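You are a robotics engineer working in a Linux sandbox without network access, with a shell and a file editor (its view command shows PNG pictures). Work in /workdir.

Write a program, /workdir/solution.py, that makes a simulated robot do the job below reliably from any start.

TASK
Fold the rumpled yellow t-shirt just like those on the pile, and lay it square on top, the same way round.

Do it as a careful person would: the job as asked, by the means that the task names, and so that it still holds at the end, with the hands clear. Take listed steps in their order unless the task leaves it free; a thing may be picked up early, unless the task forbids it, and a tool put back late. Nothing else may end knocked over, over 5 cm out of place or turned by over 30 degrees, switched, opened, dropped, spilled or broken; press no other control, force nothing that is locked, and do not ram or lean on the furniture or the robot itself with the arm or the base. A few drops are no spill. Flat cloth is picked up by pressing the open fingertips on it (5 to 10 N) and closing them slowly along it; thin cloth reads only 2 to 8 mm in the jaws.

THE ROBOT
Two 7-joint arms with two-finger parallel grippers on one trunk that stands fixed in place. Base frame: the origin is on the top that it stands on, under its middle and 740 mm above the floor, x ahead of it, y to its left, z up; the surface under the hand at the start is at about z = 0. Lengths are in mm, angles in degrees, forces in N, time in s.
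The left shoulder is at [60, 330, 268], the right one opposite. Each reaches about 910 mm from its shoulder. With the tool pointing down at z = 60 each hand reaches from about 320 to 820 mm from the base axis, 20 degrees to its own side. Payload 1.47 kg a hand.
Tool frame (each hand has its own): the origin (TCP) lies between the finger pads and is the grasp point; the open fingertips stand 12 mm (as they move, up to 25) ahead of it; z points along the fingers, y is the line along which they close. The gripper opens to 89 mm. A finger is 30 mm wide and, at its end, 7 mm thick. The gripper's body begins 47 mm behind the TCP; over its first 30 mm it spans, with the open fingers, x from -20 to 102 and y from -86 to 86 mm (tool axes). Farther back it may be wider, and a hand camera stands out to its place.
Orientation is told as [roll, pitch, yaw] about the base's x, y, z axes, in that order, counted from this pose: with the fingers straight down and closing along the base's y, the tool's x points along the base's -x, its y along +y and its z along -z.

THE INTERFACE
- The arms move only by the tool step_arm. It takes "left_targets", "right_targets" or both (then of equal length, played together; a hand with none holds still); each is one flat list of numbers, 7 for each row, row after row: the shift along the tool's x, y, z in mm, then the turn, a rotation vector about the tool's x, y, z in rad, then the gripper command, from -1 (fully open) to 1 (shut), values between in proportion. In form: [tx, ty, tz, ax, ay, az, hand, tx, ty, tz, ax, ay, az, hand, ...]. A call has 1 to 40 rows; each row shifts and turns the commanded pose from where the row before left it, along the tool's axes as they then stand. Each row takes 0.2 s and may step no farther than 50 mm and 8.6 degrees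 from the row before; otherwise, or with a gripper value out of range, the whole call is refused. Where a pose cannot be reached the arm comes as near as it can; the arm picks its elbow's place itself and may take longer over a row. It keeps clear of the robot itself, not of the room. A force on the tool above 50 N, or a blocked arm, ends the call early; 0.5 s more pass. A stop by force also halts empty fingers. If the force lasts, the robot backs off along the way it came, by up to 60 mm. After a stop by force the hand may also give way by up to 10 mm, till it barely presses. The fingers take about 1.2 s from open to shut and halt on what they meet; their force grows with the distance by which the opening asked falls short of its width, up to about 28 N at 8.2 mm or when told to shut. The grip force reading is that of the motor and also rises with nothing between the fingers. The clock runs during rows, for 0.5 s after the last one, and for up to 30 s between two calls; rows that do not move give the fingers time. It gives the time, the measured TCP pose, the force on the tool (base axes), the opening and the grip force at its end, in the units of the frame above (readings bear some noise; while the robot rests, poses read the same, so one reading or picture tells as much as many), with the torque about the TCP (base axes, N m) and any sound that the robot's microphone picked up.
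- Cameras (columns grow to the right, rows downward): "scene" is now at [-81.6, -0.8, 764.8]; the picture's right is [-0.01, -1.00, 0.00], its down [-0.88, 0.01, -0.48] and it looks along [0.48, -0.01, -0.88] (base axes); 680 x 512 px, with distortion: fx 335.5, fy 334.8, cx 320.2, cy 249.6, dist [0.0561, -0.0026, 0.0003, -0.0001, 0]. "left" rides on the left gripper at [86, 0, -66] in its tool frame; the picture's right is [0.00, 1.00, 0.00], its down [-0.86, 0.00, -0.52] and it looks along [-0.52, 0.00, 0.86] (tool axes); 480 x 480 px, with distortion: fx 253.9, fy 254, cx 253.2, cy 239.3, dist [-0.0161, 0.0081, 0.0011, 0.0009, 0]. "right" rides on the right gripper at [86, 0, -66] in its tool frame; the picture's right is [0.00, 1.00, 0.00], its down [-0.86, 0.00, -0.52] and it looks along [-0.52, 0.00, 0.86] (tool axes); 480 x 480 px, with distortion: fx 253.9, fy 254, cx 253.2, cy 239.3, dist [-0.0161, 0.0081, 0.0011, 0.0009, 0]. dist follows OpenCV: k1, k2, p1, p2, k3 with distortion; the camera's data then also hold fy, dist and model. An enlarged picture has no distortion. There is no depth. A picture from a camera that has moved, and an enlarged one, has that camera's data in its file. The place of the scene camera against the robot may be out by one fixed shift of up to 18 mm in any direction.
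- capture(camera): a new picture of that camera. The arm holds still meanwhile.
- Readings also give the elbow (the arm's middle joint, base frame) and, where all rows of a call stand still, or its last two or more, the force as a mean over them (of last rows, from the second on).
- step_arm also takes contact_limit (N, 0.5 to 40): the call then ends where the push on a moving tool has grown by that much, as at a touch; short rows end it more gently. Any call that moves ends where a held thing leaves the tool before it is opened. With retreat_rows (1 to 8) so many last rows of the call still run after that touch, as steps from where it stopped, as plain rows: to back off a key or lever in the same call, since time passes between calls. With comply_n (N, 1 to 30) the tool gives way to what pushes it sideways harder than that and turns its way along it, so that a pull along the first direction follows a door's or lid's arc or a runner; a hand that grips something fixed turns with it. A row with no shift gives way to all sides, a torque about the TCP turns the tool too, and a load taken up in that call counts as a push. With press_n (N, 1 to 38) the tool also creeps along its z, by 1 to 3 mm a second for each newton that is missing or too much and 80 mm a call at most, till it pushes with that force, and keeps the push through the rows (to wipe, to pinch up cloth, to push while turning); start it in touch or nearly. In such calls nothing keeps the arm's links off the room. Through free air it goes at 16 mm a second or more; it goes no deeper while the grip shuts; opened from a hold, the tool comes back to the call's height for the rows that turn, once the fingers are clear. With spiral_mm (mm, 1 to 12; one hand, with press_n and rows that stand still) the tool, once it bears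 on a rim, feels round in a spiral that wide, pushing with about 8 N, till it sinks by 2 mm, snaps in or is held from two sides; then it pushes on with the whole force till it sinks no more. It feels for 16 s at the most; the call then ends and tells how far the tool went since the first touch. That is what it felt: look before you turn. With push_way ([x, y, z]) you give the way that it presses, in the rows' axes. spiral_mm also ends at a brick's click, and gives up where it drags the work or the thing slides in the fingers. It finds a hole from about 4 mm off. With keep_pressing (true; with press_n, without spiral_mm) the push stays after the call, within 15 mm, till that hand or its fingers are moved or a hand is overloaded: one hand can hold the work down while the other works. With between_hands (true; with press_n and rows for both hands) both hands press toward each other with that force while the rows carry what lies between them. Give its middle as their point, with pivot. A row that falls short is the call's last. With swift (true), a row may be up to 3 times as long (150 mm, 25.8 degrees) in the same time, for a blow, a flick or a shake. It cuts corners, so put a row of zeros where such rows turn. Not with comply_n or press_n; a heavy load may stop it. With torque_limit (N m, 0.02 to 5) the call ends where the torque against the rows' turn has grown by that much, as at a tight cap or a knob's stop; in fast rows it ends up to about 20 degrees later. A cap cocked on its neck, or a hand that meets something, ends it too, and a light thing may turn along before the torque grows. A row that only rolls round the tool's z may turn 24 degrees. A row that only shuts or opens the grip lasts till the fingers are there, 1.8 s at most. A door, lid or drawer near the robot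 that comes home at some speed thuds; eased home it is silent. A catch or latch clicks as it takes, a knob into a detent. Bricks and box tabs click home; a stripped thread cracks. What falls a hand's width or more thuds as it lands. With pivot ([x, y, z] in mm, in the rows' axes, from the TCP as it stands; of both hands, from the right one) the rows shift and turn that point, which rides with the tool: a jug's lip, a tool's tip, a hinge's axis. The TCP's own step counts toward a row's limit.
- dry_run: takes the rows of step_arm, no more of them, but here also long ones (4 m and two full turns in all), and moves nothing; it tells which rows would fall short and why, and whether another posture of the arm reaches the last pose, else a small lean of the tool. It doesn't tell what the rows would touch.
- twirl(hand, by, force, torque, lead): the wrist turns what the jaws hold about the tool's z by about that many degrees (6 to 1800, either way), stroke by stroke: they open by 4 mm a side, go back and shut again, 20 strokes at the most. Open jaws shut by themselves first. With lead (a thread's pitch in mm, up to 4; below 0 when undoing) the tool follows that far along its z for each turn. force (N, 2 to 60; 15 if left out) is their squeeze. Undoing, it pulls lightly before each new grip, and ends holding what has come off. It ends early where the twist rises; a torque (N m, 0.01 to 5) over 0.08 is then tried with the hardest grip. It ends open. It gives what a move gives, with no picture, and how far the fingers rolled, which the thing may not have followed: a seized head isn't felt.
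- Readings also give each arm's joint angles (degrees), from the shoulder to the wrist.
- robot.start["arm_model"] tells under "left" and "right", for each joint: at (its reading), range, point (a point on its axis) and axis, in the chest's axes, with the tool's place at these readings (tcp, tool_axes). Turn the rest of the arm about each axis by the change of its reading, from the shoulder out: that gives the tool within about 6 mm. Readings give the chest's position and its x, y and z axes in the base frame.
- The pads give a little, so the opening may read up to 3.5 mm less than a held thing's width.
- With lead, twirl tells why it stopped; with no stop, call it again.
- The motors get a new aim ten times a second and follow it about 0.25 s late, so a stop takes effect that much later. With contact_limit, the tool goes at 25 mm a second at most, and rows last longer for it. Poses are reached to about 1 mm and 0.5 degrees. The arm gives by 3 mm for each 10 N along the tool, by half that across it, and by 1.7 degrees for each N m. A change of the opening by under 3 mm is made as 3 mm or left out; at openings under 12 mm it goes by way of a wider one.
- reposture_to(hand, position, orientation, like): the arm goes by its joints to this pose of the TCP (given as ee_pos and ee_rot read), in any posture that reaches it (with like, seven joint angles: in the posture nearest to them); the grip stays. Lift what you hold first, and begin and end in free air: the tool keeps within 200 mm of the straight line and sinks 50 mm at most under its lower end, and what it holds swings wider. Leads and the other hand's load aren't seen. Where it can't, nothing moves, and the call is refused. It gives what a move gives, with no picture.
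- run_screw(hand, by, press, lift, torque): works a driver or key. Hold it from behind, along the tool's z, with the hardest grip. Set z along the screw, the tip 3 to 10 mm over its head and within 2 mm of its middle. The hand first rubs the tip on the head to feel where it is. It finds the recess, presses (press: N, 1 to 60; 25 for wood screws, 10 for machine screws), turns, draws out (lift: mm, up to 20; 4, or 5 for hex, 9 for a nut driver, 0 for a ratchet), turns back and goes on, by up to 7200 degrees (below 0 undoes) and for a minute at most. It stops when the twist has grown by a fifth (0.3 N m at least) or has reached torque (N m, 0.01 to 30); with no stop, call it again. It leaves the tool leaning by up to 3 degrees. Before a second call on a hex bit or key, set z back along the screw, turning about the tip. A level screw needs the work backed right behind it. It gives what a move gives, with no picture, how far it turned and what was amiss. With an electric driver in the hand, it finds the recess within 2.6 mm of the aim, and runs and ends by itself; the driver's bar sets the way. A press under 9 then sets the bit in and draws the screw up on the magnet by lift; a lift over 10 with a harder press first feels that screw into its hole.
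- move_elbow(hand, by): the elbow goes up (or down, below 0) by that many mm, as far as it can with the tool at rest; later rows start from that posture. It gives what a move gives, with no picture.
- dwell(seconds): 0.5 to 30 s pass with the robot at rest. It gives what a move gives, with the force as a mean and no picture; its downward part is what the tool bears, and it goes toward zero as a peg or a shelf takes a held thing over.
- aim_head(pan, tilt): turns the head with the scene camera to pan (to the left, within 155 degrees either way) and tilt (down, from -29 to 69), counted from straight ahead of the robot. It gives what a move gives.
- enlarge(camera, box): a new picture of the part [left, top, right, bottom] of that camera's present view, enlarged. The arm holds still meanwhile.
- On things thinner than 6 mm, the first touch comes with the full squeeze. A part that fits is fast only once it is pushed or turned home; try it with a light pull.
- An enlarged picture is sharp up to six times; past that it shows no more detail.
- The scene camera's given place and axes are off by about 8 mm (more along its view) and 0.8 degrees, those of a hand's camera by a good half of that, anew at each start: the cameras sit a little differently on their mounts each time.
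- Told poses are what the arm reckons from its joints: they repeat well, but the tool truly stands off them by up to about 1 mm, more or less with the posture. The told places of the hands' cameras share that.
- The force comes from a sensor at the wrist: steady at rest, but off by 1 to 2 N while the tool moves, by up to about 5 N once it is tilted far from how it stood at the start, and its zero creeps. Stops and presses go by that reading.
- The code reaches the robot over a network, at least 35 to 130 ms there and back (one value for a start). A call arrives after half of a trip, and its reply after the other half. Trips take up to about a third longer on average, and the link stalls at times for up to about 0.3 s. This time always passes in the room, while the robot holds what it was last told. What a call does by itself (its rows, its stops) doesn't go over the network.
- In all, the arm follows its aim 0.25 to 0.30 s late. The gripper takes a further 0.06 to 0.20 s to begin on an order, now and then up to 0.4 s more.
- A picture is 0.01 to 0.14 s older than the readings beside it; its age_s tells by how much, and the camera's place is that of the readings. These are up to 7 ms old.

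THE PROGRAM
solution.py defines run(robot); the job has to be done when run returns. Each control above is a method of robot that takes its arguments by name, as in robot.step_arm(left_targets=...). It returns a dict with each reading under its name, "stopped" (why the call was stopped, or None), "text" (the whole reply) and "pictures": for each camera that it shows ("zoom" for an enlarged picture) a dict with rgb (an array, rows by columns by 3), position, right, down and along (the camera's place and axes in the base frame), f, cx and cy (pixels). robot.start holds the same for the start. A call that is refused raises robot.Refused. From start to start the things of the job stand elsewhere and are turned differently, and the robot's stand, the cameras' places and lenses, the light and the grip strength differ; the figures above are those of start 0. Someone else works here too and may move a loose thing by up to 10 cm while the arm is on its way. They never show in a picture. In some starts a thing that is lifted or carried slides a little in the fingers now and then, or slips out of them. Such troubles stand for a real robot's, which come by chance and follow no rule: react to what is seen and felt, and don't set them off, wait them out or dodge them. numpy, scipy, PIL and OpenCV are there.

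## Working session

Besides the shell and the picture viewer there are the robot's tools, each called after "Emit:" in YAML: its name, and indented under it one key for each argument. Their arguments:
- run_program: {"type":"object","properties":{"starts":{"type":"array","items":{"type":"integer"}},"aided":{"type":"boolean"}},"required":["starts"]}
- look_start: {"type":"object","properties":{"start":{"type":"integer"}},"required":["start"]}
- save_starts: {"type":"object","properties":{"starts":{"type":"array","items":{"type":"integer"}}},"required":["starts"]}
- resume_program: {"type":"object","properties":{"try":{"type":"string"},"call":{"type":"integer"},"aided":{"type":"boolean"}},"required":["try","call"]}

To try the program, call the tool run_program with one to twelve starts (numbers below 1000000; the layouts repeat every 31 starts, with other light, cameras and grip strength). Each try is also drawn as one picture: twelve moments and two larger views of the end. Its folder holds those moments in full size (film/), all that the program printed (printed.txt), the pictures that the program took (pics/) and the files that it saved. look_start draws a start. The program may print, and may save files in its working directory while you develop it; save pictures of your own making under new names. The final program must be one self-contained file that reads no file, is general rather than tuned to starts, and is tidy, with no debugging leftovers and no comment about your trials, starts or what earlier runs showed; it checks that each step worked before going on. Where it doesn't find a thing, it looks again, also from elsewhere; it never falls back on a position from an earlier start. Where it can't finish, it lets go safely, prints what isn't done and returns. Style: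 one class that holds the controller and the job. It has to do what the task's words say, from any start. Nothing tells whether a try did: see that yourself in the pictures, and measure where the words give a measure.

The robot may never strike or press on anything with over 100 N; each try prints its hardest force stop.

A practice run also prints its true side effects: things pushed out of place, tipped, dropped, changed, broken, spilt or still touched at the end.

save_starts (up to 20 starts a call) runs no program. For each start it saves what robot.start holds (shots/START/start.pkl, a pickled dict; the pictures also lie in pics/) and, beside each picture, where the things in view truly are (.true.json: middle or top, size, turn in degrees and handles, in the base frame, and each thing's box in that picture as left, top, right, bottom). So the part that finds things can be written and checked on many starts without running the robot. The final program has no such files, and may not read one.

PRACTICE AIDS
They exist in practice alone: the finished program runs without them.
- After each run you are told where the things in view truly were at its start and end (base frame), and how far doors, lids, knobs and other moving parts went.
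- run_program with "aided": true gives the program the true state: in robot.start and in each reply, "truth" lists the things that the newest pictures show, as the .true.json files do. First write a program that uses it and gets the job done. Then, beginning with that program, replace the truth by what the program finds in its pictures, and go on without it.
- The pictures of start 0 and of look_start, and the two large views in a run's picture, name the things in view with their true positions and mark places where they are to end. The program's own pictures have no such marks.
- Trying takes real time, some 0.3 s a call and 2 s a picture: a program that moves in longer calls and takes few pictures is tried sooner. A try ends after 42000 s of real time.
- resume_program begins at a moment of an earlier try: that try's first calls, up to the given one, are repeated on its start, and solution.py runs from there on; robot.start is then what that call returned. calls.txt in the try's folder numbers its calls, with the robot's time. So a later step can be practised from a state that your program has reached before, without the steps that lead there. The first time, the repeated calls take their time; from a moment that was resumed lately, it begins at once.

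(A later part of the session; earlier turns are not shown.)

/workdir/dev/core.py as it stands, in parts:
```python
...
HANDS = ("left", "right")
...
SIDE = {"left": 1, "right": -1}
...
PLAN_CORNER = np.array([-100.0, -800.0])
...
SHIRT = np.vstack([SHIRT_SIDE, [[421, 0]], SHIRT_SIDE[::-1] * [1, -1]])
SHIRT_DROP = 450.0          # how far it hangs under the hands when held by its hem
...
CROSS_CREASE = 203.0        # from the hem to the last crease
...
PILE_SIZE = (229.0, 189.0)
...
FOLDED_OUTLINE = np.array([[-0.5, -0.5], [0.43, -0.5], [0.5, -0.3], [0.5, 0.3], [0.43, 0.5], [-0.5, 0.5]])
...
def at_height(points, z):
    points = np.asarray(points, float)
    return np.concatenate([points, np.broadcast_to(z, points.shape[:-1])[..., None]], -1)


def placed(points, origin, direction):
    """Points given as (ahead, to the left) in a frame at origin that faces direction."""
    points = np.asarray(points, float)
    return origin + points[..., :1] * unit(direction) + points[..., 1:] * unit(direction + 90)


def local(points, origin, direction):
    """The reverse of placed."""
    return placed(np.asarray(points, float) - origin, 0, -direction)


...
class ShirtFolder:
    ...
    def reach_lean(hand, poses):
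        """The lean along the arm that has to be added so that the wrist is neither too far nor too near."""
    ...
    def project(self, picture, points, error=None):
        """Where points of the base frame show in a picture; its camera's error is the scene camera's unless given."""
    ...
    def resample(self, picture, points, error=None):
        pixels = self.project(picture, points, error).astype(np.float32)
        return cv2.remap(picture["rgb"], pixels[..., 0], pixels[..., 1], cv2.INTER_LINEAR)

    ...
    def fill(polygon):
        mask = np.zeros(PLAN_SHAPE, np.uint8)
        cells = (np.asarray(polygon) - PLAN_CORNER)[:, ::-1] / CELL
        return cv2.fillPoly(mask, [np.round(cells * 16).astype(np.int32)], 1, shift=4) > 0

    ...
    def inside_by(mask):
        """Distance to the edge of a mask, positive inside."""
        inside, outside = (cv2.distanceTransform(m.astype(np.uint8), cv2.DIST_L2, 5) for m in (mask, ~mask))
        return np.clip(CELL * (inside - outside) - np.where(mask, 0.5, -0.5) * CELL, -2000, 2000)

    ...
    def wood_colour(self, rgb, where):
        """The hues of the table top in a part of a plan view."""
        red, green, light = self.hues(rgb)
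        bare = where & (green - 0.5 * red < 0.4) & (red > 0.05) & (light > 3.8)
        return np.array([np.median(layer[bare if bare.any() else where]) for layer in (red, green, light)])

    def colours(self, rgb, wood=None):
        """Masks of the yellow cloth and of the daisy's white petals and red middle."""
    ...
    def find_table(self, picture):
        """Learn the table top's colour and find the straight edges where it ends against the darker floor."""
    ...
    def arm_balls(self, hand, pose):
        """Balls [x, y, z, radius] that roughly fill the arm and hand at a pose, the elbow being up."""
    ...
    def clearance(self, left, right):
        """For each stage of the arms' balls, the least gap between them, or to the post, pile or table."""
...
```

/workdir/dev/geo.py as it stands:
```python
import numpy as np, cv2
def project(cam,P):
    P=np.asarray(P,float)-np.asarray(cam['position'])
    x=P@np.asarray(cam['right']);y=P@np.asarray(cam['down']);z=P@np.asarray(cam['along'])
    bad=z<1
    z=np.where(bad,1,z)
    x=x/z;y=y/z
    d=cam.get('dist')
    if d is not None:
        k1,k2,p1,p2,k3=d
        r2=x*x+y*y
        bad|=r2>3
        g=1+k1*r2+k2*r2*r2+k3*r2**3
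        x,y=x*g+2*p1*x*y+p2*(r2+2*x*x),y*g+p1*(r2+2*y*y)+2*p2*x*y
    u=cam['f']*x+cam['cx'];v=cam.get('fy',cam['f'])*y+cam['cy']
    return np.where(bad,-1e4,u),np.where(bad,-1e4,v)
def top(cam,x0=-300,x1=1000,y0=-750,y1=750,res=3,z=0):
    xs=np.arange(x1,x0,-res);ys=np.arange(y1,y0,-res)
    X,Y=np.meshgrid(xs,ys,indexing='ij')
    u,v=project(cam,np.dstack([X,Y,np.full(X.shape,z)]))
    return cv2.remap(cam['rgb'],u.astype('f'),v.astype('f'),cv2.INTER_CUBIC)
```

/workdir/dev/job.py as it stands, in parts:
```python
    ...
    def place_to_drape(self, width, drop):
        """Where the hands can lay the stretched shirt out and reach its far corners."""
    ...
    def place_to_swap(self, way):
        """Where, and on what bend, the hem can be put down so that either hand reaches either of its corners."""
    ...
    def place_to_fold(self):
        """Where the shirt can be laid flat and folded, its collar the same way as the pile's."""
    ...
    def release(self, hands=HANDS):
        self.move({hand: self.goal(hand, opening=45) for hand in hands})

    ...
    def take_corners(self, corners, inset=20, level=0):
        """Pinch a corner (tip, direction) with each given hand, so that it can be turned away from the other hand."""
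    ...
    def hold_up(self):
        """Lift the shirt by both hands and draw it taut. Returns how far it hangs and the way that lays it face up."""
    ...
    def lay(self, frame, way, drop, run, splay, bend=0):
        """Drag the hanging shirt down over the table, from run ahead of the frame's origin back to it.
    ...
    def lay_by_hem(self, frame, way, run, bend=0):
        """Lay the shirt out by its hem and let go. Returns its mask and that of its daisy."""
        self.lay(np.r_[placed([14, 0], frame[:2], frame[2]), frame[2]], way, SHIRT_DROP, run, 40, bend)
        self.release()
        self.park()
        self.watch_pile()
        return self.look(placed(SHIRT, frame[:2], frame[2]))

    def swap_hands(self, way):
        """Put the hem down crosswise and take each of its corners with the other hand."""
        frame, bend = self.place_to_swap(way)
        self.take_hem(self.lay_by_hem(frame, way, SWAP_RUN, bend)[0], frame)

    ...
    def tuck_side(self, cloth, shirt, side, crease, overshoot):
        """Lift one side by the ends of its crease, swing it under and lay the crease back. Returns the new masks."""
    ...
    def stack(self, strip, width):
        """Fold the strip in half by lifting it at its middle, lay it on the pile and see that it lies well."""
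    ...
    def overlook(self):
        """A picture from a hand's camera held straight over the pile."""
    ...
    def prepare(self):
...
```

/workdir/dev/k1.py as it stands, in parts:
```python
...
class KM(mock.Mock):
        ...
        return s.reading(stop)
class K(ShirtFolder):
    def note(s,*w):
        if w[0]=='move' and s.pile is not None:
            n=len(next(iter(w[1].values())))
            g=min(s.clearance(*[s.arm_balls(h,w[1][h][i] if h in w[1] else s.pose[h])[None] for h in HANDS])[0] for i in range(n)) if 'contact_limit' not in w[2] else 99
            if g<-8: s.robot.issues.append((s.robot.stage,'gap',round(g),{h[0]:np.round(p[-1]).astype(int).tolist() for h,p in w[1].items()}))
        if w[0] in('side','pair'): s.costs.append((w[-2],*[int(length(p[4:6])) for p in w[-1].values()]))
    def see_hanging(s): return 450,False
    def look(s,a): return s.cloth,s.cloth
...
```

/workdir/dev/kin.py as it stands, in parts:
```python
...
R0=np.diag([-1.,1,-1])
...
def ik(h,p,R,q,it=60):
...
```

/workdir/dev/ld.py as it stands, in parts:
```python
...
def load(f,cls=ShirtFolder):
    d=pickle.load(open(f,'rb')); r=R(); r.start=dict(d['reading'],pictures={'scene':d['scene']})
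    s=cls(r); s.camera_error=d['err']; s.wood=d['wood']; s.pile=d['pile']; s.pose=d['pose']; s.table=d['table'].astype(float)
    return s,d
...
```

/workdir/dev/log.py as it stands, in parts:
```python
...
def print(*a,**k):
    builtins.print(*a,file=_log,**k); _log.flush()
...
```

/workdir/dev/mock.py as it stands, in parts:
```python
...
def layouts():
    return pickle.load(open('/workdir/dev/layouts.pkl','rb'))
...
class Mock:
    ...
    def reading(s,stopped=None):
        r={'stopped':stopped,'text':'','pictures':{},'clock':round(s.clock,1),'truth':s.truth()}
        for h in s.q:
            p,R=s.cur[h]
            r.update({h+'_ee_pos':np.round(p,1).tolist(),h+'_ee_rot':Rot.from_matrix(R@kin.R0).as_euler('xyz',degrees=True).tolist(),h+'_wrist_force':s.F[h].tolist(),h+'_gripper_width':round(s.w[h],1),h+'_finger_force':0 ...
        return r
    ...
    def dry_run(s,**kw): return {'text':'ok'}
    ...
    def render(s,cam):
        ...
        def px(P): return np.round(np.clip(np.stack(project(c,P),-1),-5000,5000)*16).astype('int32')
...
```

```bash
cd /workdir/dev; cat mock.py; cat ld.py; cat mkres.py; cat g2.py; cat ed.py; ls ../shots | head -50 | tr '\n' ' '
```

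```text
"""crude offline stand-in for the robot: for catching logic / reach bugs only"""
import numpy as np,cv2,pickle,json,sys,os
from scipy.spatial.transform import Rotation as Rot
from scipy.spatial import Delaunay
import kin
from geo import project
HALF=np.array([[0,0],[0,150],[270,146],[255,205],[355,232],[402,150],[430,62],[412,0]],float)
if os.path.exists('/workdir/dev/half.npy'): HALF=np.load('/workdir/dev/half.npy')
POLY=np.vstack([HALF[1:],HALF[-2:0:-1]*[1,-1]])
def mesh(h=26):
    B=[]
    for a,b in zip(POLY,np.roll(POLY,-1,0)):
        n=max(1,int(round(np.linalg.norm(b-a)/h))); B+=[a+(b-a)*k/n for k in range(n)]
    c=POLY.astype('f')
    I=[(x,y+(h/2 if i%2 else 0)) for i,x in enumerate(np.arange(0,460,h*.87)) for y in np.arange(-260,261,h)]
    V=np.array(B+[p for p in I if cv2.pointPolygonTest(c,tuple(map(float,p)),True)>h*.55])
    T=Delaunay(V).simplices
    T=np.array([t for t in T if cv2.pointPolygonTest(c,tuple(map(float,V[t].mean(0))),True)>1])
    E={}
    for t in T:
        for k in range(3): E.setdefault(tuple(sorted((t[k],t[k-1]))),[]).append(t[k-2])
    return V,T,np.array(list(E)),np.array([v for v in E.values() if len(v)==2])
def layouts():
    return pickle.load(open('/workdir/dev/layouts.pkl','rb'))
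class Refused(Exception): pass
class Mock:
    Refused=Refused
    def __init__(s,start,out=None,flat=None):
        s.out=out; s.n=0; s.clock=0; s.rng=np.random.default_rng(start); s.issues=[]
        st=pickle.load(open(f'/workdir/shots/{start%31}/start.pkl','rb')); L=layouts()[start%31]
        s.tablepoly,s.pile,heap=L['table'],L['pile'].copy(),L['heap']
        s.cam={k:v for k,v in st['pictures']['scene'].items() if k!='rgb'}
        s.err=np.r_[s.rng.normal(0,7,3),s.rng.normal(0,.008,3)]
        s.q={h:np.array(st[h+'_joint angles']) for h in('left','right')}
        s.cmd={h:kin.fk(h,s.q[h])[:2] for h in s.q}; s.cur=dict(s.cmd); s.w={h:88.8 for h in s.q}; s.held={h:None for h in s.q}; s.F={h:np.zeros(3) for h in s.q}
        s.V,s.T,s.E,s.B=mesh(); V=s.V
        s.rest=np.linalg.norm(V[s.E[:,0]]-V[s.E[:,1]],axis=1); s.brest=np.linalg.norm(V[s.B[:,0]]-V[s.B[:,1]],axis=1)
        s.A=np.zeros((len(V),len(s.E)),'f'); s.A[s.E[:,0],np.arange(len(s.E))]=1; s.A[s.E[:,1],np.arange(len(s.E))]=-1
        from scipy.sparse import csr_matrix
        s.A=csr_matrix(s.A)
        s.key=[np.argmin(np.linalg.norm(V-p,axis=1)) for p in(HALF[1],HALF[1]*[1,-1],HALF[4],HALF[4]*[1,-1],HALF[-1])]
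        s.land=np.zeros(len(V))
        from scipy.sparse.csgraph import shortest_path
        s.G=np.linalg.norm(V[:,None]-V,axis=-1)
        if flat is None:
            U=V-[215,0]; tri=lambda x,a:np.abs((x-a)%(4*a)-2*a)-a
            X=np.c_[tri(U[:,0]+.3*U[:,1],85),tri(U[:,1]-.2*U[:,0]+20,80)]; X[:,0]+=np.maximum(0,40-s.G[s.key[4]]*.6)*np.sign(X[s.key[4],0])
            a=np.arctan2(*(heap[1]-heap[0])[::-1])-np.arctan2(*X[s.key[4]][::-1])
            X=X@np.array([[np.cos(a),np.sin(a)],[-np.sin(a),np.cos(a)]])+heap[0]; s.awake=0
        else:
            a=np.radians(flat[2]); X=((V-[215,0])*[1,-1])@np.array([[np.cos(a),np.sin(a)],[-np.sin(a),np.cos(a)]])+flat[:2]; s.awake=0
        s.X=np.c_[X,np.full(len(V),2.)]; s.vel=s.X*0
        s.start=s.reading(); s.start['pictures']={'scene':s.render(s.cam)}; s.start['arm_model']=st['arm_model']
    def floor(s,X):
        a=np.radians(s.pile[2]); d=(X[:,:2]-s.pile[:2])@np.array([[np.cos(a),-np.sin(a)],[np.sin(a),np.cos(a)]])
        return np.where((abs(d[:,0])<112)&(abs(d[:,1])<92)&(X[:,2]>40),64,2.)
    def sim(s,old,dur):
        s.clock+=dur
        if any(v is not None for v in s.held.values()): s.awake=1.
        if s.awake<=0: return
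        s.awake-=dur; n=int(round(dur/.01)); dt=.01
        for k in range(n):
            t=(k+1)/n; s.vel[:,2]-=9810*dt*.6; s.vel*=.96; P=s.X+s.vel*dt; pins=[]
            fl=s.floor(s.X)
            for h,v in s.held.items():
                if v is not None:
                    p=old[h][0]*(1-t)+s.cur[h][0]*t; R=old[h][1]*(1-t)+s.cur[h][1]*t
                    pins.append((v[0],p+v[1]@R.T))
            touch=P[:,2]<=fl; P[touch,:2]=s.X[touch,:2]; base=P.copy()
            for it in range(14):
                d=P[s.E[:,0]]-P[s.E[:,1]]; l=np.sqrt((d*d).sum(1))+1e-6
                c=(l-s.rest)/l; c=np.where(c<0,c*.3,c)
                P-=.33*(s.A@(d*c[:,None]))
                for i,x in pins:
                    if it%4==1:
                        d=P-x[0]; l=np.linalg.norm(d,axis=1)+1e-6; P=x[0]+d*np.minimum(1,(s.G[i[0]]*1.01+8)/l)[:,None]
                    P[i]=x
                P[:,2]=np.maximum(P[:,2],fl)
            on=P[:,2]<=fl+.01
            for i,x in pins: on[i]=False
            m=P[on,:2]-s.X[on,:2]; l=np.linalg.norm(m,axis=1,keepdims=True)+1e-9; P[on,:2]=s.X[on,:2]+m*np.maximum(0,1-.5/l)
            s.land[P[:,2]>fl+15]=s.clock+t*dur
            s.vel=(P-s.X)/dt; s.vel[on]*=.3; s.X=P
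    def truth(s):
        K=np.round(s.X[s.key]).tolist()
        return [{'name':'daisy t-shirt','centre':np.round(s.X.mean(0)).tolist(),'own_corners':K[:4],'neck':K[4],'lies_open':0},{'name':'folded daisy t-shirt','centre':[*s.pile[:2],52],'yaw':s.pile[2]-90}]
    def reading(s,stopped=None):
        r={'stopped':stopped,'text':'','pictures':{},'clock':round(s.clock,1),'truth':s.truth()}
        for h in s.q:
            p,R=s.cur[h]
            r.update({h+'_ee_pos':np.round(p,1).tolist(),h+'_ee_rot':Rot.from_matrix(R@kin.R0).as_euler('xyz',degrees=True).tolist(),h+'_wrist_force':s.F[h].tolist(),h+'_gripper_width':round(s.w[h],1),h+'_finger_force':0,h+'_joint angles':s.q[h].tolist(),h+'_elbow':kin.fk(h,s.q[h])[3][3].tolist()})
        return r
    def issue(s,*a): s.issues.append(a); print('MOCK!',round(s.clock,1),*a)
    def step_arm(s,left_targets=None,right_targets=None,swift=False,contact_limit=None,press_n=None,**kw):
        A={h:np.array(v,float).reshape(-1,7) for h,v in(('left',left_targets),('right',right_targets)) if v is not None}
        k=3 if swift else 1
        assert len({len(a) for a in A.values()})==1
        for h,a in A.items():
            if not 1<=len(a)<=40 or np.linalg.norm(a[:,:3],axis=1).max()>50*k or np.degrees(np.linalg.norm(a[:,3:6],axis=1).max())>8.6*k or abs(a[:,6]).max()>1 or not np.isfinite(a).all(): raise Refused('rows '+str(a))
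        stop=None; short=set()
        for i in range(len(a)):
            old=dict(s.cur)
            for h,a in A.items():
                p,R=s.cmd[h]; p,R=p+R@a[i,:3],R@Rot.from_rotvec(a[i,3:6]).as_matrix()
                s.F[h]=np.zeros(3)
                if press_n: p=np.r_[p[:2],s.floor(np.array([[*p[:2],100.]]))[0]+24]; s.F[h]=np.array([0,0,press_n*1.])
                s.cmd[h]=p,R
                q=s.q[h].copy(); q[2]*=.85; q,e,an=kin.ik(h,p,R,q,25); s.q[h]=q
                if e>3 or an>2:
                    if h not in short: s.issue('short',h,np.round(p),round(e),round(an),np.round(q))
                    short.add(h); s.cur[h]=kin.fk(h,q)[:2]
                else: s.cur[h]=p,R
                p,R=s.cur[h]; w=(1-a[i,6])*44.4; d=(s.X-p)@R
                if p[2]<20: s.issue('low',h,p)
                if contact_limit and p[2]-24<s.floor(np.array([[*p[:2],100.]]))[0]+1: stop='touch'
                if w<5 and s.w[h]>=5 and s.held[h] is None:
                    j=np.flatnonzero((abs(d[:,0])<20)&(abs(d[:,1])<24)&(d[:,2]<36)&(d[:,2]>-30))
                    if len(j): j=j[np.argsort(np.linalg.norm(d[j,:2],axis=1))]; s.held[h]=j,d[j]*[1,.6,1]
                if w>=8: s.held[h]=None
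                s.w[h]=max(w,4 if s.held[h] is not None else 0)
            if all(v is not None for v in s.held.values()):
                over=np.linalg.norm(s.cur['left'][0]-s.cur['right'][0])-s.G[np.ix_(s.held['left'][0],s.held['right'][0])].min()-15
                if over>0 and contact_limit: stop='taut'
                if over>75: s.issue('overstretched',round(over))
            s.sim(old,.2)
            if s.check: s.check(s)
            if stop: break
        for h in short: s.cmd[h]=s.cur[h]
        s.sim(s.cur,.5); s.clock+=.1
        return s.reading(stop)
    check=None
    def dry_run(s,**kw): return {'text':'ok'}
    def dwell(s,seconds): s.sim(s.cur,seconds); return s.reading()
    def reposture_to(s,hand,position,orientation,like):
        s.cmd[hand]=s.cur[hand]=np.array(position,float),kin.rpy(*orientation); s.q[hand]=kin.ik(hand,*s.cur[hand],like)[0]; s.clock+=3; return s.reading()
    def aim_head(s,pan,tilt):
        R=Rot.from_euler('ZY',[pan,tilt],degrees=True).as_matrix()
        s.cam.update(along=R[:,0],right=-R[:,1],down=-R[:,2],position=np.array([-70,0,775.])); return s.reading()
    def render(s,cam):
        c=dict(cam); R=Rot.from_rotvec(s.err[3:]); c['position']=cam['position']+s.err[:3]
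        for k in('right','down','along'): c[k]=R.apply(cam[k])
        im=np.zeros((512,680,3),'uint8'); im[:]=(80,42,30); items=[]
        def px(P): return np.round(np.clip(np.stack(project(c,P),-1),-5000,5000)*16).astype('int32')
        def poly(P,col,hull=False):
            p=px(P); cv2.fillPoly(im,[cv2.convexHull(p) if hull else p],col,cv2.LINE_AA,4)
        T=np.vstack([np.linspace(a,b,12) for a,b in zip(s.tablepoly,np.roll(s.tablepoly,-1,0))]); poly(np.c_[T,np.zeros(len(T))],(160,128,98))
        a=np.radians(s.pile[2]); M=np.array([[np.cos(a),np.sin(a)],[-np.sin(a),np.cos(a)]])
        O=np.array([[-.5,-.5],[.43,-.5],[.5,-.3],[.5,.3],[.43,.5],[-.5,.5]])*[216,175]@M+s.pile[:2]
        poly(np.vstack([np.c_[O,[z]*6] for z in(8,55)]),(190,145,48),True)
        ring=np.c_[np.cos(t:=np.linspace(0,6.28,20)),np.sin(t)]
        for r,col in((52,(205,200,190)),(17,(175,60,70))): poly(np.c_[(ring*r+[-46,0])@M+s.pile[:2],[55]*20],col)
        X=s.X; N=np.cross(X[s.T[:,1]]-X[s.T[:,0]],X[s.T[:,2]]-X[s.T[:,0]]); C=X[s.T].mean(1); front=((c['position']-C)*N).sum(1)>0
        U=s.V[s.T].mean(1); r=np.linalg.norm(U-[290,0],axis=1); P=px(X)
        for i in range(len(s.T)):
            col=(190,145,48)
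            if front[i] and r[i]<52: col=(205,200,190) if r[i]>17 else (175,60,70)
            items.append((np.linalg.norm(C[i]-c['position']) if C[i,2]>75 else 5000-s.land[s.T[i]].mean(),P[s.T[i]],col))
        for h in s.q:
            p,R=s.cur[h]; Pj=kin.fk(h,s.q[h])[3]; w=s.w[h]/2
            box=lambda lo,hi:p+np.array([[x,y,z] for x in(lo[0],hi[0]) for y in(lo[1],hi[1]) for z in(lo[2],hi[2])])@R.T
            for lo,hi,col in(((-15,w,-47),(15,w+7,24.5),(20,20,20)),((-15,-w-7,-47),(15,-w,24.5),(20,20,20)),((-28,-40,-230),(28,40,-47),(200,200,200)),((72,-15,-85),(100,15,-55),(20,20,20))):
                b=box(lo,hi); items.append((np.linalg.norm(b.mean(0)-c['position']),cv2.convexHull(px(b)),col))
            for a,b in((p-247*R[:,2],Pj[4]),(Pj[4],Pj[3]),(Pj[3],Pj[0]),(Pj[0],Pj[0]*[1,1,0])):
                for x in np.linspace(a,b,9):
                    if (x-c['position'])@c['along']>120: items.append((np.linalg.norm(x-c['position']),px(x+52*(ring[:,:1]*c['right']+ring[:,1:]*c['down'])),(200,200,200)))
        for d,p,col in sorted(items,key=lambda t:-t[0]): cv2.fillPoly(im,[p],col,cv2.LINE_8,4)
        s.n+=1
        if s.out: cv2.imwrite(f'{s.out}/{s.n:03d}.png',im[...,::-1])
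        return dict(cam,rgb=im)
    def capture(s,camera):
        r=s.reading(); r['pictures']={camera:s.render(s.cam)}; return r
    def enlarge(s,camera,box):
        assert box[0]>=0 and box[1]>=0 and box[2]<=680 and box[3]<=512 and box[2]>box[0] and box[3]>box[1],box
        k=min(680/(box[2]-box[0]),512/(box[3]-box[1])); c={a:b for a,b in s.cam.items() if a not in('dist','fy')}
        c.update(f=c['f']*k,cx=340+(c['cx']-(box[0]+box[2])/2)*k,cy=256+(c['cy']-(box[1]+box[3])/2)*k)
        r=s.reading(); r['pictures']={'zoom':s.render(c)}; return r
if __name__=='__main__':
    import shutil,runpy,time
    for st in map(int,sys.argv[1:]):
        out=f'/tmp/mock/start{st}'; shutil.rmtree(out,ignore_errors=True); os.makedirs(out); os.chdir(out)
        m=Mock(st,out); t=time.time(); runpy.run_path('/workdir/solution.py')['run'](m)
        print('== start',st,'clock',round(m.clock),'issues',len(m.issues),'real',round(time.time()-t))
import pickle,numpy as np,cv2,sys
sys.path.insert(0,'/workdir/dev')
from core import *
class R: pass
def load(f,cls=ShirtFolder):
    d=pickle.load(open(f,'rb')); r=R(); r.start=dict(d['reading'],pictures={'scene':d['scene']})
    s=cls(r); s.camera_error=d['err']; s.wood=d['wood']; s.pile=d['pile']; s.pose=d['pose']; s.table=d['table'].astype(float)
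    return s,d
def top(s,pic,c,half=300,z=4,k=1.5,ang=0):
    u,v=np.meshgrid(np.arange(half,-half,-1/k),np.arange(half,-half,-1/k),indexing='ij')
    P=placed(np.stack([u,v],-1),np.array(c,float),ang); im=np.ascontiguousarray(s.resample(pic,at_height(P,z))[...,::-1])
    def px(p):
        q=np.asarray(p,float)[...,:2]-c; return np.round(np.stack([half-q@unit(ang+90),half-q@unit(ang)],-1)*k).astype(int)
    return im,px
"""usage: mkres.py PKL script.py : builds solution.py for a resume with the state of that dump"""
import sys,pickle,numpy as np
d=pickle.load(open(sys.argv[1],'rb'))
state=f"STATE=dict(err={d['err'].tolist()},wood={d['wood'].tolist()},pile={d['pile'].tolist()})\n"
boot='''
class Resumed(Logged):
    limit=2000
    def __init__(s,robot):
        st=robot.start; cap=robot.capture(camera='scene'); st.setdefault('pictures',{})['scene']=cap['pictures']['scene']
        super().__init__(robot); s.reading=robot.dwell(seconds=0.5)
        s.camera_error=np.array(STATE['err']); s.pile=np.array(STATE['pile'])
        for h in HANDS: s.adopt(h); s.pose[h][6]=s.reading[h+'_gripper_width'] if s.reading[h+'_gripper_width']>20 else 0
        s.find_table(s.scene); s.wood=np.array(STATE['wood']); s.map_room()
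    def cam(s,*hands):
        for h in hands: s.robot.capture(camera=h)
def run(robot):
    import traceback
    try: Exp(robot).script()
    except Exception: print(traceback.format_exc())
'''
src=''.join(open('/workdir/dev/'+f).read() for f in('core.py','job.py','log.py'))+state+boot+open(sys.argv[2]).read()
open('/workdir/solution.py','w').write(src)
"""g2.py RUN start[,start] from to cols width: zoom pictures of tries with labels"""
import sys,glob,cv2,numpy as np
run,starts,a,b,cols,w=sys.argv[1],sys.argv[2].split(','),*map(int,sys.argv[3:7]); ims=[]
for st in starts:
    r=f'../runs/{run}_start{st}'; Z=sorted(glob.glob(r+'/pics/*_zoom.png')); lab=[]
    for l in open(r+'/log.txt'):
        if l.startswith('zoom'): lab.append('')
        elif lab and l.startswith(('dump','hanging','flat')): lab[-1]+=' '+' '.join(l.split()[1:3])[:14]
    for i in range(len(Z))[a:b]:
        im=cv2.imread(Z[i]); k=w/max(im.shape[:2]); im=cv2.resize(im,None,fx=k,fy=k,interpolation=cv2.INTER_AREA); h=int(w*.76); o=np.zeros((h,w,3),np.uint8); im=im[:h,:w]; o[:im.shape[0],:im.shape[1]]=im
        cv2.putText(o,f"{st} #{i} c{Z[i].split('/')[-1][:3]}{lab[i] if i<len(lab) else ''}",(3,14),0,.5,(255,255,0),1); ims.append(o)
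    while len(ims)%cols: ims.append(ims[0]*0)
cv2.imwrite('/tmp/a.png',np.vstack([np.hstack(ims[i:i+cols]) for i in range(0,len(ims),cols)]))
def edit(f,*pairs):
    s=open('/workdir/dev/'+f).read()
    for a,b in pairs:
        assert s.count(a)==1,(s.count(a),a)
        s=s.replace(a,b)
    open('/workdir/dev/'+f,'w').write(s)
0 1 10 11 12 13 14 15 16 17 18 19 2 20 21 22 23 24 25 26 27 28 29 3 30 31 32 33 39 4 5 6 62 7 8 9 
```

```bash
cd /workdir/dev; python - <<'E'
s=open('k1.py').read()
i=s.index('class K(ShirtFolder)')
s=s[:i]+'''    def dry_run(s,left_targets=None,right_targets=None):
        bad=False
        for h,v in(('left',left_targets),('right',right_targets)):
            if v is None: continue
            p,R=s.cmd[h]; q=s.q[h].copy()
            for a in np.array(v).reshape(-1,7):
                n=max(1,int(np.linalg.norm(a[:3])/60),int(np.linalg.norm(a[3:6])/.25)); p0,R0=p,R
                for k in range(1,n+1):
                    p,R=p0+R0@a[:3]*k/n,R0@Rot.from_rotvec(a[3:6]*k/n).as_matrix()
                    q[2]*=.85; q,e,an=kin.ik(h,p,R,q,25)
                bad|=e>3 or an>2
        return {'text':'short by' if bad else 'ok'}
    def capture(s,camera):
        r=s.reading(); r['pictures']={camera:s.render(s.cam)}; return r
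class K(ShirtFolder):
    def note(s,*w):
        if w[0]=='move' and s.pile is not None:
            n=len(next(iter(w[1].values())))
            g=min(s.clearance(*[s.arm_balls(h,w[1][h][i] if h in w[1] else s.pose[h])[None] for h in HANDS])[0] for i in range(n)) if 'contact_limit' not in w[2] else 99
            if g<-8: s.robot.issues.append((s.robot.stage,'gap',round(g),{h[0]:np.round(p[-1]).astype(int).tolist() for h,p in w[1].items()}))
        if w[0]=='dry': s.costs.append((w[1],w[2][:2]))
    def see_hanging(s): return 450,False
    def look(s,a): return s.cloth,s.cloth
    def survey(s,h): s.overlook()
    def compare(s,a,b): pass
    def in_reach(s,ch):
        p=super().in_reach(ch)
        if s.robot.stage=='stack':
            for h,path in p.items():
                L=path[:,4:6]+s.reach_lean(h,path); s.info.append((h[0],'pinch',local(L[0],0,s.dirn).round().astype(int).tolist(),'land',local(L[-4:],0,s.pile[2]).round().astype(int).tolist()))
        return p
FULL=sys.argv[1]=='f'
for k in map(int,sys.argv[2:]):
    m=KM(k); s=K(m); s.costs=[]; s.info=[]; s.prepare(); t=m.clock
    def st(n): m.stage=n
    try:
      if FULL:
        st('drape'); s.take_corners({h:(np.array([380,120.*SIDE[h]+s.stage[1]*.5]),90*SIDE[h]) for h in HANDS}); m.taut=455; s.hold_up()
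        f=s.place_to_drape(455,250); s.lay(f,1,280,320,20); s.release(['left'])
        st('hem'); s.take_corners({'left':(placed([215,-35],f[:2],f[2]),f[2]+5)}); m.taut=300; s.hold_up()
        st('swap'); f,b=s.place_to_swap(-s.way); s.cloth=s.fill(placed(SHIRT,f[:2],f[2])); s.swap_hands(-s.way); s.hold_up()
        st('lay'); f=s.place_to_fold(); s.lay_by_hem(f,s.way,SHIRT_DROP+15)
      else: f=s.place_to_fold()
      sh=SHIRT.copy(); sh[:,0]=sh[:,0].clip(10,500); s.cloth=s.fill(placed(sh,f[:2],f[2]))
      c0=time.process_time()
      st('side1'); s.tuck_side(s.cloth,f,1,np.array([86.,86]),14); st('side2'); s.tuck_side(s.cloth,f,-1,np.array([-86.,-86]),4)
      s.dirn=f[2]; c1=time.process_time()
      st('stack'); s.stack(np.r_[placed([CROSS_CREASE,0],f[:2],f[2]),f[2]],180)
    except Lost as e: m.issues.append((m.stage,'LOST',str(e)))
    print('==',k,'way',s.way,'t',round(t),round(m.clock),f.round(),s.pile.round(),s.costs)
    print('    ',s.info)
    for i in m.issues: print('    ',*i)
    sys.stdout.flush()
'''
open('k1.py','w').write(s)
E
(time python k1.py q $(seq 0 15) > /tmp/k1a.txt 2>&1 &  python k1.py q $(seq 16 30) > /tmp/k1b.txt 2>&1; wait); cat /tmp/k1a.txt /tmp/k1b.txt
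```

```text
== 0 way 1 t 11 69 [208. 108.  -8.] [ 277. -267.  331.   55.] [(22, 'ok'), (22, 'ok'), (151, 'ok')]
     [('l', 'pinch', [0, -28], 'land', [[0, -28], [4, -28], [19, -28], [35, -28]]), ('r', 'pinch', [0, 12], 'land', [[0, 12], [-3, 12], [-21, 6], [-39, -5]])]
== 1 way 1 t 11 60 [160.   0.  16.] [ 518. -267.   68.   55.] [(101, 'ok'), (39, 'ok'), (81, 'ok')]
     [('l', 'pinch', [0, -36], 'land', [[0, -36], [2, -36], [11, -36], [20, -36]]), ('r', 'pinch', [0, 12], 'land', [[0, 12], [4, 12], [19, 12], [35, 12]])]
     stack gap -21 {'l': [384, -336, 137, -22, 41, 5, 30], 'r': [536, -416, 140, -22, 2, 37, 30]}
     stack gap -12 {'l': [370, 340, 330, 0, 0, 0, 50], 'r': [370, -340, 330, 0, 0, 0, 50]}
== 2 way 1 t 11 64 [196.  72.   0.] [ 301. -240.   31.   55.] [(22, 'ok'), (23, 'ok'), (111, 'ok')]
     [('l', 'pinch', [0, -12], 'land', [[0, -12], [-1, -12], [-6, -12], [-10, -12]]), ('r', 'pinch', [0, 20], 'land', [[0, 20], [0, 20], [3, 20], [5, 20]])]
== 3 way 1 t 11 64 [196.   0.   0.] [ 300. -353.    3.   55.] [(22, 'ok'), (21, 'ok'), (117, 'ok')]
     [('l', 'pinch', [0, -12], 'land', [[1, -13], [-1, -12], [-6, -12], [-10, -12]]), ('r', 'pinch', [0, 20], 'land', [[0, 20], [1, 20], [3, 20], [4, 20]])]
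== 4 way 1 t 11 64 [208. 132.  -8.] [ 271. -213.  356.   55.] [(44, 'ok'), (22, 'ok'), (146, 'ok')]
     [('l', 'pinch', [0, -12], 'land', [[0, -12], [1, -12], [3, -12], [5, -12]]), ('r', 'pinch', [0, 20], 'land', [[0, 20], [-3, 20], [-14, 20], [-35, 14]])]
== 5 way 1 t 11 63 [196.  12.   0.] [ 315. -361.  335.   55.] [(22, 'ok'), (21, 'ok'), (120, 'ok')]
     [('l', 'pinch', [0, -36], 'land', [[7, -41], [3, -36], [19, -36], [35, -36]]), ('r', 'pinch', [0, 12], 'land', [[0, 12], [-1, 12], [-5, 12], [-17, 11]])]
== 6 way 1 t 11 60 [220. -72.  24.] [ 515. -297.   21.   55.] [(34, 'ok'), (23, 'ok'), (57, 'ok')]
     [('l', 'pinch', [0, -20], 'land', [[1, -23], [3, -20], [19, -20], [35, -20]]), ('r', 'pinch', [0, 20], 'land', [[0, 20], [4, 20], [19, 20], [35, 20]])]
== 7 way 1 t 11 68 [220.  96.  -8.] [ 327. -268.  342.   55.] [(21, 'ok'), (22, 'ok'), (106, 'ok')]
     [('l', 'pinch', [0, -28], 'land', [[0, -28], [3, -28], [19, -28], [35, -28]]), ('r', 'pinch', [0, 12], 'land', [[0, 12], [-2, 12], [-14, 12], [-25, 12]])]
== 8 way -1 t 11 62 [604.   0. 180.] [302. 488. 200.  55.] [(22, 'ok'), (22, 'ok'), (146, 'ok')]
     [('l', 'pinch', [0, 12], 'land', [[0, 12], [3, 12], [19, 12], [35, 12]]), ('r', 'pinch', [0, -36], 'land', [[0, -36], [-2, -36], [-14, -36], [-25, -36]])]
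== 9 way 1 t 11 61 [208.  12.   0.] [ 389. -363.   25.   55.] [(21, 'ok'), (21, 'ok'), (82, 'ok')]
     [('l', 'pinch', [0, -20], 'land', [[0, -20], [1, -20], [3, -20], [5, -20]]), ('r', 'pinch', [0, 20], 'land', [[0, 20], [3, 20], [19, 20], [35, 20]])]
== 10 way -1 t 11 62 [ 580. -252.  148.] [644. 104.  96.  55.] [(58, 'ok'), (21, 'ok'), (211, 'ok')]
     [('l', 'pinch', [0, 36], 'land', [[-7, 6], [-11, 7], [-19, 9], [-26, 9]]), ('r', 'pinch', [0, -12], 'land', [[7, -20], [3, -12], [19, -12], [35, -12]])]
== 11 way -1 t 11 62 [604.   0. 180.] [329. 438. 207.  55.] [(22, 'ok'), (22, 'ok'), (112, 'ok')]
     [('l', 'pinch', [0, 20], 'land', [[9, 22], [3, 20], [19, 20], [35, 20]]), ('r', 'pinch', [0, -28], 'land', [[0, -28], [-2, -28], [-14, -28], [-25, -28]])]
== 12 way 1 t 11 64 [196.  36.   0.] [ 259. -314.    2.   55.] [(22, 'ok'), (21, 'ok'), (139, 'ok')]
     [('l', 'pinch', [0, -12], 'land', [[0, -12], [-3, -12], [-14, -12], [-25, -12]]), ('r', 'pinch', [0, 20], 'land', [[0, 20], [-2, 20], [-14, 20], [-25, 20]])]
== 13 way 1 t 11 64 [196.   0.   0.] [ 278. -410.  338.   55.] [(22, 'ok'), (21, 'ok'), (141, 'ok')]
     [('l', 'pinch', [0, -36], 'land', [[8, -43], [1, -36], [3, -36], [5, -36]]), ('r', 'pinch', [0, 12], 'land', [[0, 12], [-1, 12], [-6, 12], [-14, 13]])]
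== 14 way 1 t 11 62 [148.  36.  24.] [ 365. -279.  354.   55.] [(112, 'ok'), (53, 'ok'), (82, 'ok')]
     [('l', 'pinch', [0, -12], 'land', [[2, -14], [4, -12], [19, -12], [35, -12]]), ('r', 'pinch', [0, 20], 'land', [[0, 20], [0, 20], [3, 20], [2, 20]])]
     side2 gap -9 {'l': [216, -71, 72, 24, -18, 41, 24], 'r': [556, 93, 79, 24, -13, 30, 24]}
     side2 gap -16 {'l': [370, 340, 330, 0, 0, 0, 50], 'r': [370, -340, 330, 0, 0, 0, 50]}
== 15 way -1 t 11 62 [592.   0. 180.] [303. 438. 197.  55.] [(22, 'ok'), (22, 'ok'), (159, 'ok')]
     [('l', 'pinch', [0, 12], 'land', [[5, 16], [4, 12], [19, 12], [35, 12]]), ('r', 'pinch', [0, -36], 'land', [[0, -36], [0, -36], [3, -36], [3, -39]])]
== 16 way 1 t 11 62 [184.   0.   0.] [ 300. -446.  356.   55.] [(22, 'ok'), (22, 'ok'), (120, 'ok')]
     [('l', 'pinch', [0, -36], 'land', [[1, -38], [-2, -36], [-14, -36], [-25, -36]]), ('r', 'pinch', [0, 12], 'land', [[0, 12], [2, 12], [11, 12], [20, 12]])]
== 17 way -1 t 11 61 [604.   0. 180.] [389. 375. 151.  55.] [(22, 'ok'), (22, 'ok'), (73, 'ok')]
     [('l', 'pinch', [0, 12], 'land', [[0, 12], [3, 12], [19, 12], [35, 12]]), ('r', 'pinch', [0, -28], 'land', [[0, -28], [4, -28], [19, -28], [35, -28]])]
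== 18 way 1 t 11 62 [160.  12.   0.] [ 319. -343.   29.   55.] [(23, 'ok'), (39, 'ok'), (99, 'ok')]
     [('l', 'pinch', [0, -12], 'land', [[0, -12], [-3, -12], [-14, -12], [-25, -12]]), ('r', 'pinch', [0, 20], 'land', [[0, 20], [4, 20], [19, 20], [35, 20]])]
== 19 way 1 t 11 67 [184. 252. -24.] [ 278. -206.  342.   55.] [(112, 'ok'), (72, 'ok'), (140, 'ok')]
     [('l', 'pinch', [0, -28], 'land', [[0, -28], [2, -28], [11, -28], [20, -28]]), ('r', 'pinch', [0, 12], 'land', [[0, 12], [-3, 12], [-15, 11], [-33, 1]])]
== 20 way 1 t 11 64 [196.   0.   0.] [ 372. -375.  334.   55.] [(22, 'ok'), (21, 'ok'), (117, 'ok')]
     [('l', 'pinch', [0, -20], 'land', [[25, -35], [11, -25], [19, -20], [35, -20]]), ('r', 'pinch', [0, 20], 'land', [[0, 20], [0, 20], [3, 20], [2, 20]])]
== 21 way 1 t 11 65 [184.  36.   8.] [ 394. -254.  353.   55.] [(24, 'ok'), (22, 'ok'), (80, 'ok')]
     [('l', 'pinch', [0, -20], 'land', [[0, -20], [4, -20], [19, -20], [35, -20]]), ('r', 'pinch', [0, 20], 'land', [[0, 20], [0, 20], [3, 20], [5, 20]])]
== 22 way 1 t 11 63 [184.   0.   0.] [ 280. -334.   18.   55.] [(22, 'ok'), (22, 'ok'), (172, 'ok')]
     [('l', 'pinch', [0, -12], 'land', [[0, -12], [-2, -12], [-14, -12], [-25, -12]]), ('r', 'pinch', [0, 36], 'land', [[0, 36], [3, 36], [19, 36], [35, 36]])]
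     stack gap -10 {'l': [183, -298, 104, -72, -20, -19, 30], 'r': [202, -435, 102, -72, 22, 45, 30]}
== 23 way -1 t 11 63 [628. -48. 204.] [378. 211. 163.  55.] [(57, 'ok'), (33, 'ok'), (102, 'ok')]
     [('l', 'pinch', [0, 28], 'land', [[0, 28], [4, 28], [19, 28], [35, 28]]), ('r', 'pinch', [0, -36], 'land', [[0, -36], [3, -36], [19, -36], [35, -36]])]
== 24 way 1 t 11 62 [196.   0.   0.] [ 318. -417.  344.   55.] [(22, 'ok'), (21, 'ok'), (115, 'ok')]
     [('l', 'pinch', [0, -36], 'land', [[8, -43], [2, -36], [11, -36], [20, -36]]), ('r', 'pinch', [0, 12], 'land', [[0, 12], [1, 12], [3, 12], [5, 12]])]
== 25 way 1 t 11 64 [220.  72.   0.] [ 329. -250.   13.   55.] [(45, 'ok'), (21, 'ok'), (95, 'ok')]
     [('l', 'pinch', [0, -12], 'land', [[0, -12], [2, -12], [11, -12], [20, -12]]), ('r', 'pinch', [0, 20], 'land', [[0, 20], [1, 20], [3, 20], [5, 20]])]
== 26 way 1 t 11 63 [148.   0.   0.] [ 292. -511.   18.   55.] [(67, 'ok'), (67, 'ok'), (116, 'ok')]
     [('l', 'pinch', [0, -36], 'land', [[0, -36], [-2, -36], [-14, -36], [-25, -36]]), ('r', 'pinch', [0, 12], 'land', [[0, 12], [3, 12], [19, 12], [35, 12]])]
== 27 way 1 t 11 65 [208. 180.   0.] [ 379. -116.  350.   55.] [(265, 'ok'), (25, 'ok'), (79, 'ok')]
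     [('l', 'pinch', [0, -28], 'land', [[0, -28], [3, -28], [19, -28], [35, -28]]), ('r', 'pinch', [0, 12], 'land', [[0, 12], [2, 12], [11, 12], [19, 11]])]
     stack short l [266.0, -5.0, 135.0] 10 1 [174, 94, -92, 164, 119, 62, 83]
== 28 way 1 t 11 60 [220.  12.   8.] [ 402. -312.   12.   55.] [(25, 'ok'), (21, 'ok'), (74, 'ok')]
     [('l', 'pinch', [0, -20], 'land', [[0, -20], [2, -20], [11, -20], [20, -20]]), ('r', 'pinch', [0, 20], 'land', [[0, 20], [3, 20], [19, 20], [33, 21]])]
== 29 way 1 t 11 66 [208. 264. -16.] [ 397. -184.  356.   55.] [(195, 'ok'), (33, 'ok'), (88, 'ok')]
     [('l', 'pinch', [0, -28], 'land', [[0, -28], [4, -28], [19, -28], [35, -28]]), ('r', 'pinch', [0, 12], 'land', [[0, 12], [0, 12], [3, 12], [5, 12]])]
== 30 way 1 t 11 62 [208.  24.   0.] [ 366. -328.   27.   55.] [(21, 'ok'), (21, 'ok'), (82, 'ok')]
     [('l', 'pinch', [0, -12], 'land', [[0, -12], [0, -12], [3, -12], [5, -12]]), ('r', 'pinch', [0, 20], 'land', [[0, 20], [4, 20], [19, 20], [35, 20]])]
real	1m2.673s
user	1m1.575s
sys	0m0.231s
```

```bash
cd /workdir/dev; cat > h6.py <<'E'
import pickle,numpy as np,cv2,sys
from ld import *
exec(open('core.py').read()+open('job.py').read())
import mock
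L=mock.layouts(); ims=[]
for k in range(31):
    st=pickle.load(open(f'../shots/{k}/start.pkl','rb'))
    r=R(); r.start=st; s=ShirtFolder(r); s.pile=np.r_[L[k]['pile'][:3],55]
    for h in HANDS:
        pic=st['pictures'][h]; px=s.project(pic,at_height(placed(FOLDED_OUTLINE*PILE_SIZE,s.pile[:2],s.pile[2]),55.),np.zeros(6))
        if px.min()<-10 or px.max()>490: continue
        s.find_table(st['pictures']['scene']); s.from_pile=-s.inside_by(s.fill(placed(FOLDED_OUTLINE*PILE_SIZE,s.pile[:2],s.pile[2])))
        s.overlook=lambda:pic; s.note=lambda *a:print(k,h,*a); s.survey(55.)
        plan=s.resample(pic,at_height(s.grid,55.),np.zeros(6)); near=(s.from_pile<90)&(plan.max(-1)>0)
        y,w,hh=s.colours(plan,s.wood_colour(plan,near&(s.from_pile>30)&(s.table>60)))
        c=((s.pile[:2]-PLAN_CORNER)/2).astype(int); sl=np.s_[c[0]-100:c[0]+100,c[1]-100:c[1]+100]
        m=np.dstack([hh,y,w]).astype('u1')*255
        ims.append(np.hstack([plan[sl][...,::-1],m[sl][...,::-1]]))
print(len(ims))
while len(ims)%3: ims.append(ims[0]*0)
cv2.imwrite('/tmp/a.png',np.vstack([np.hstack(ims[i:i+3]) for i in range(0,len(ims),3)]))
E
python h6.py
```

```text
1 right survey [[94.0, 103.0], [112.0, 114.0], [104.0, 110.0], [84.0, 87.0]] 6068.0 [-49.44817075   4.74191445]
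3 right survey [[94.0, 102.0], [112.0, 115.0], [90.0, 97.0], [94.0, 96.0]] 6128.0 [-50.63655062  -4.50096473]
6 right survey [[102.0, 111.0], [122.0, 124.0], [108.0, 110.0], [101.0, 105.0]] 6680.0 [-46.74174342  -6.71053713]
9 right survey [[98.0, 107.0], [113.0, 115.0], [99.0, 104.0], [96.0, 99.0]] 6372.0 [-50.07735569  -4.26762559]
10 left survey [[133.0, 137.0], [76.0, 77.0], [85.0, 89.0], [126.0, 129.0]] 5812.0 [-16.60617009 -34.66498009]
10 right edge 0.0 83 652.5
10 right edge 90.0 217 376.5
10 right edge 180.0 36 331.5
10 right edge 270.0 387 415.5
10 right survey [[117.0, 125.0], [103.0, 105.0], [79.0, 83.0], [92.0, 139.0]] 3420.0 [-42.29329019 -45.01069549]
21 right survey [[97.0, 105.0], [119.0, 122.0], [92.0, 97.0], [93.0, 95.0]] 6288.0 [-48.23964391  -0.9214253 ]
25 right survey [[99.0, 109.0], [107.0, 109.0], [185.0, 186.0], [85.0, 88.0]] 5816.0 [-44.83209947   3.28617125]
27 right survey [[93.0, 103.0], [114.0, 117.0], [98.0, 104.0], [84.0, 86.0]] 6224.0 [-49.16997296   5.58905049]
9
```

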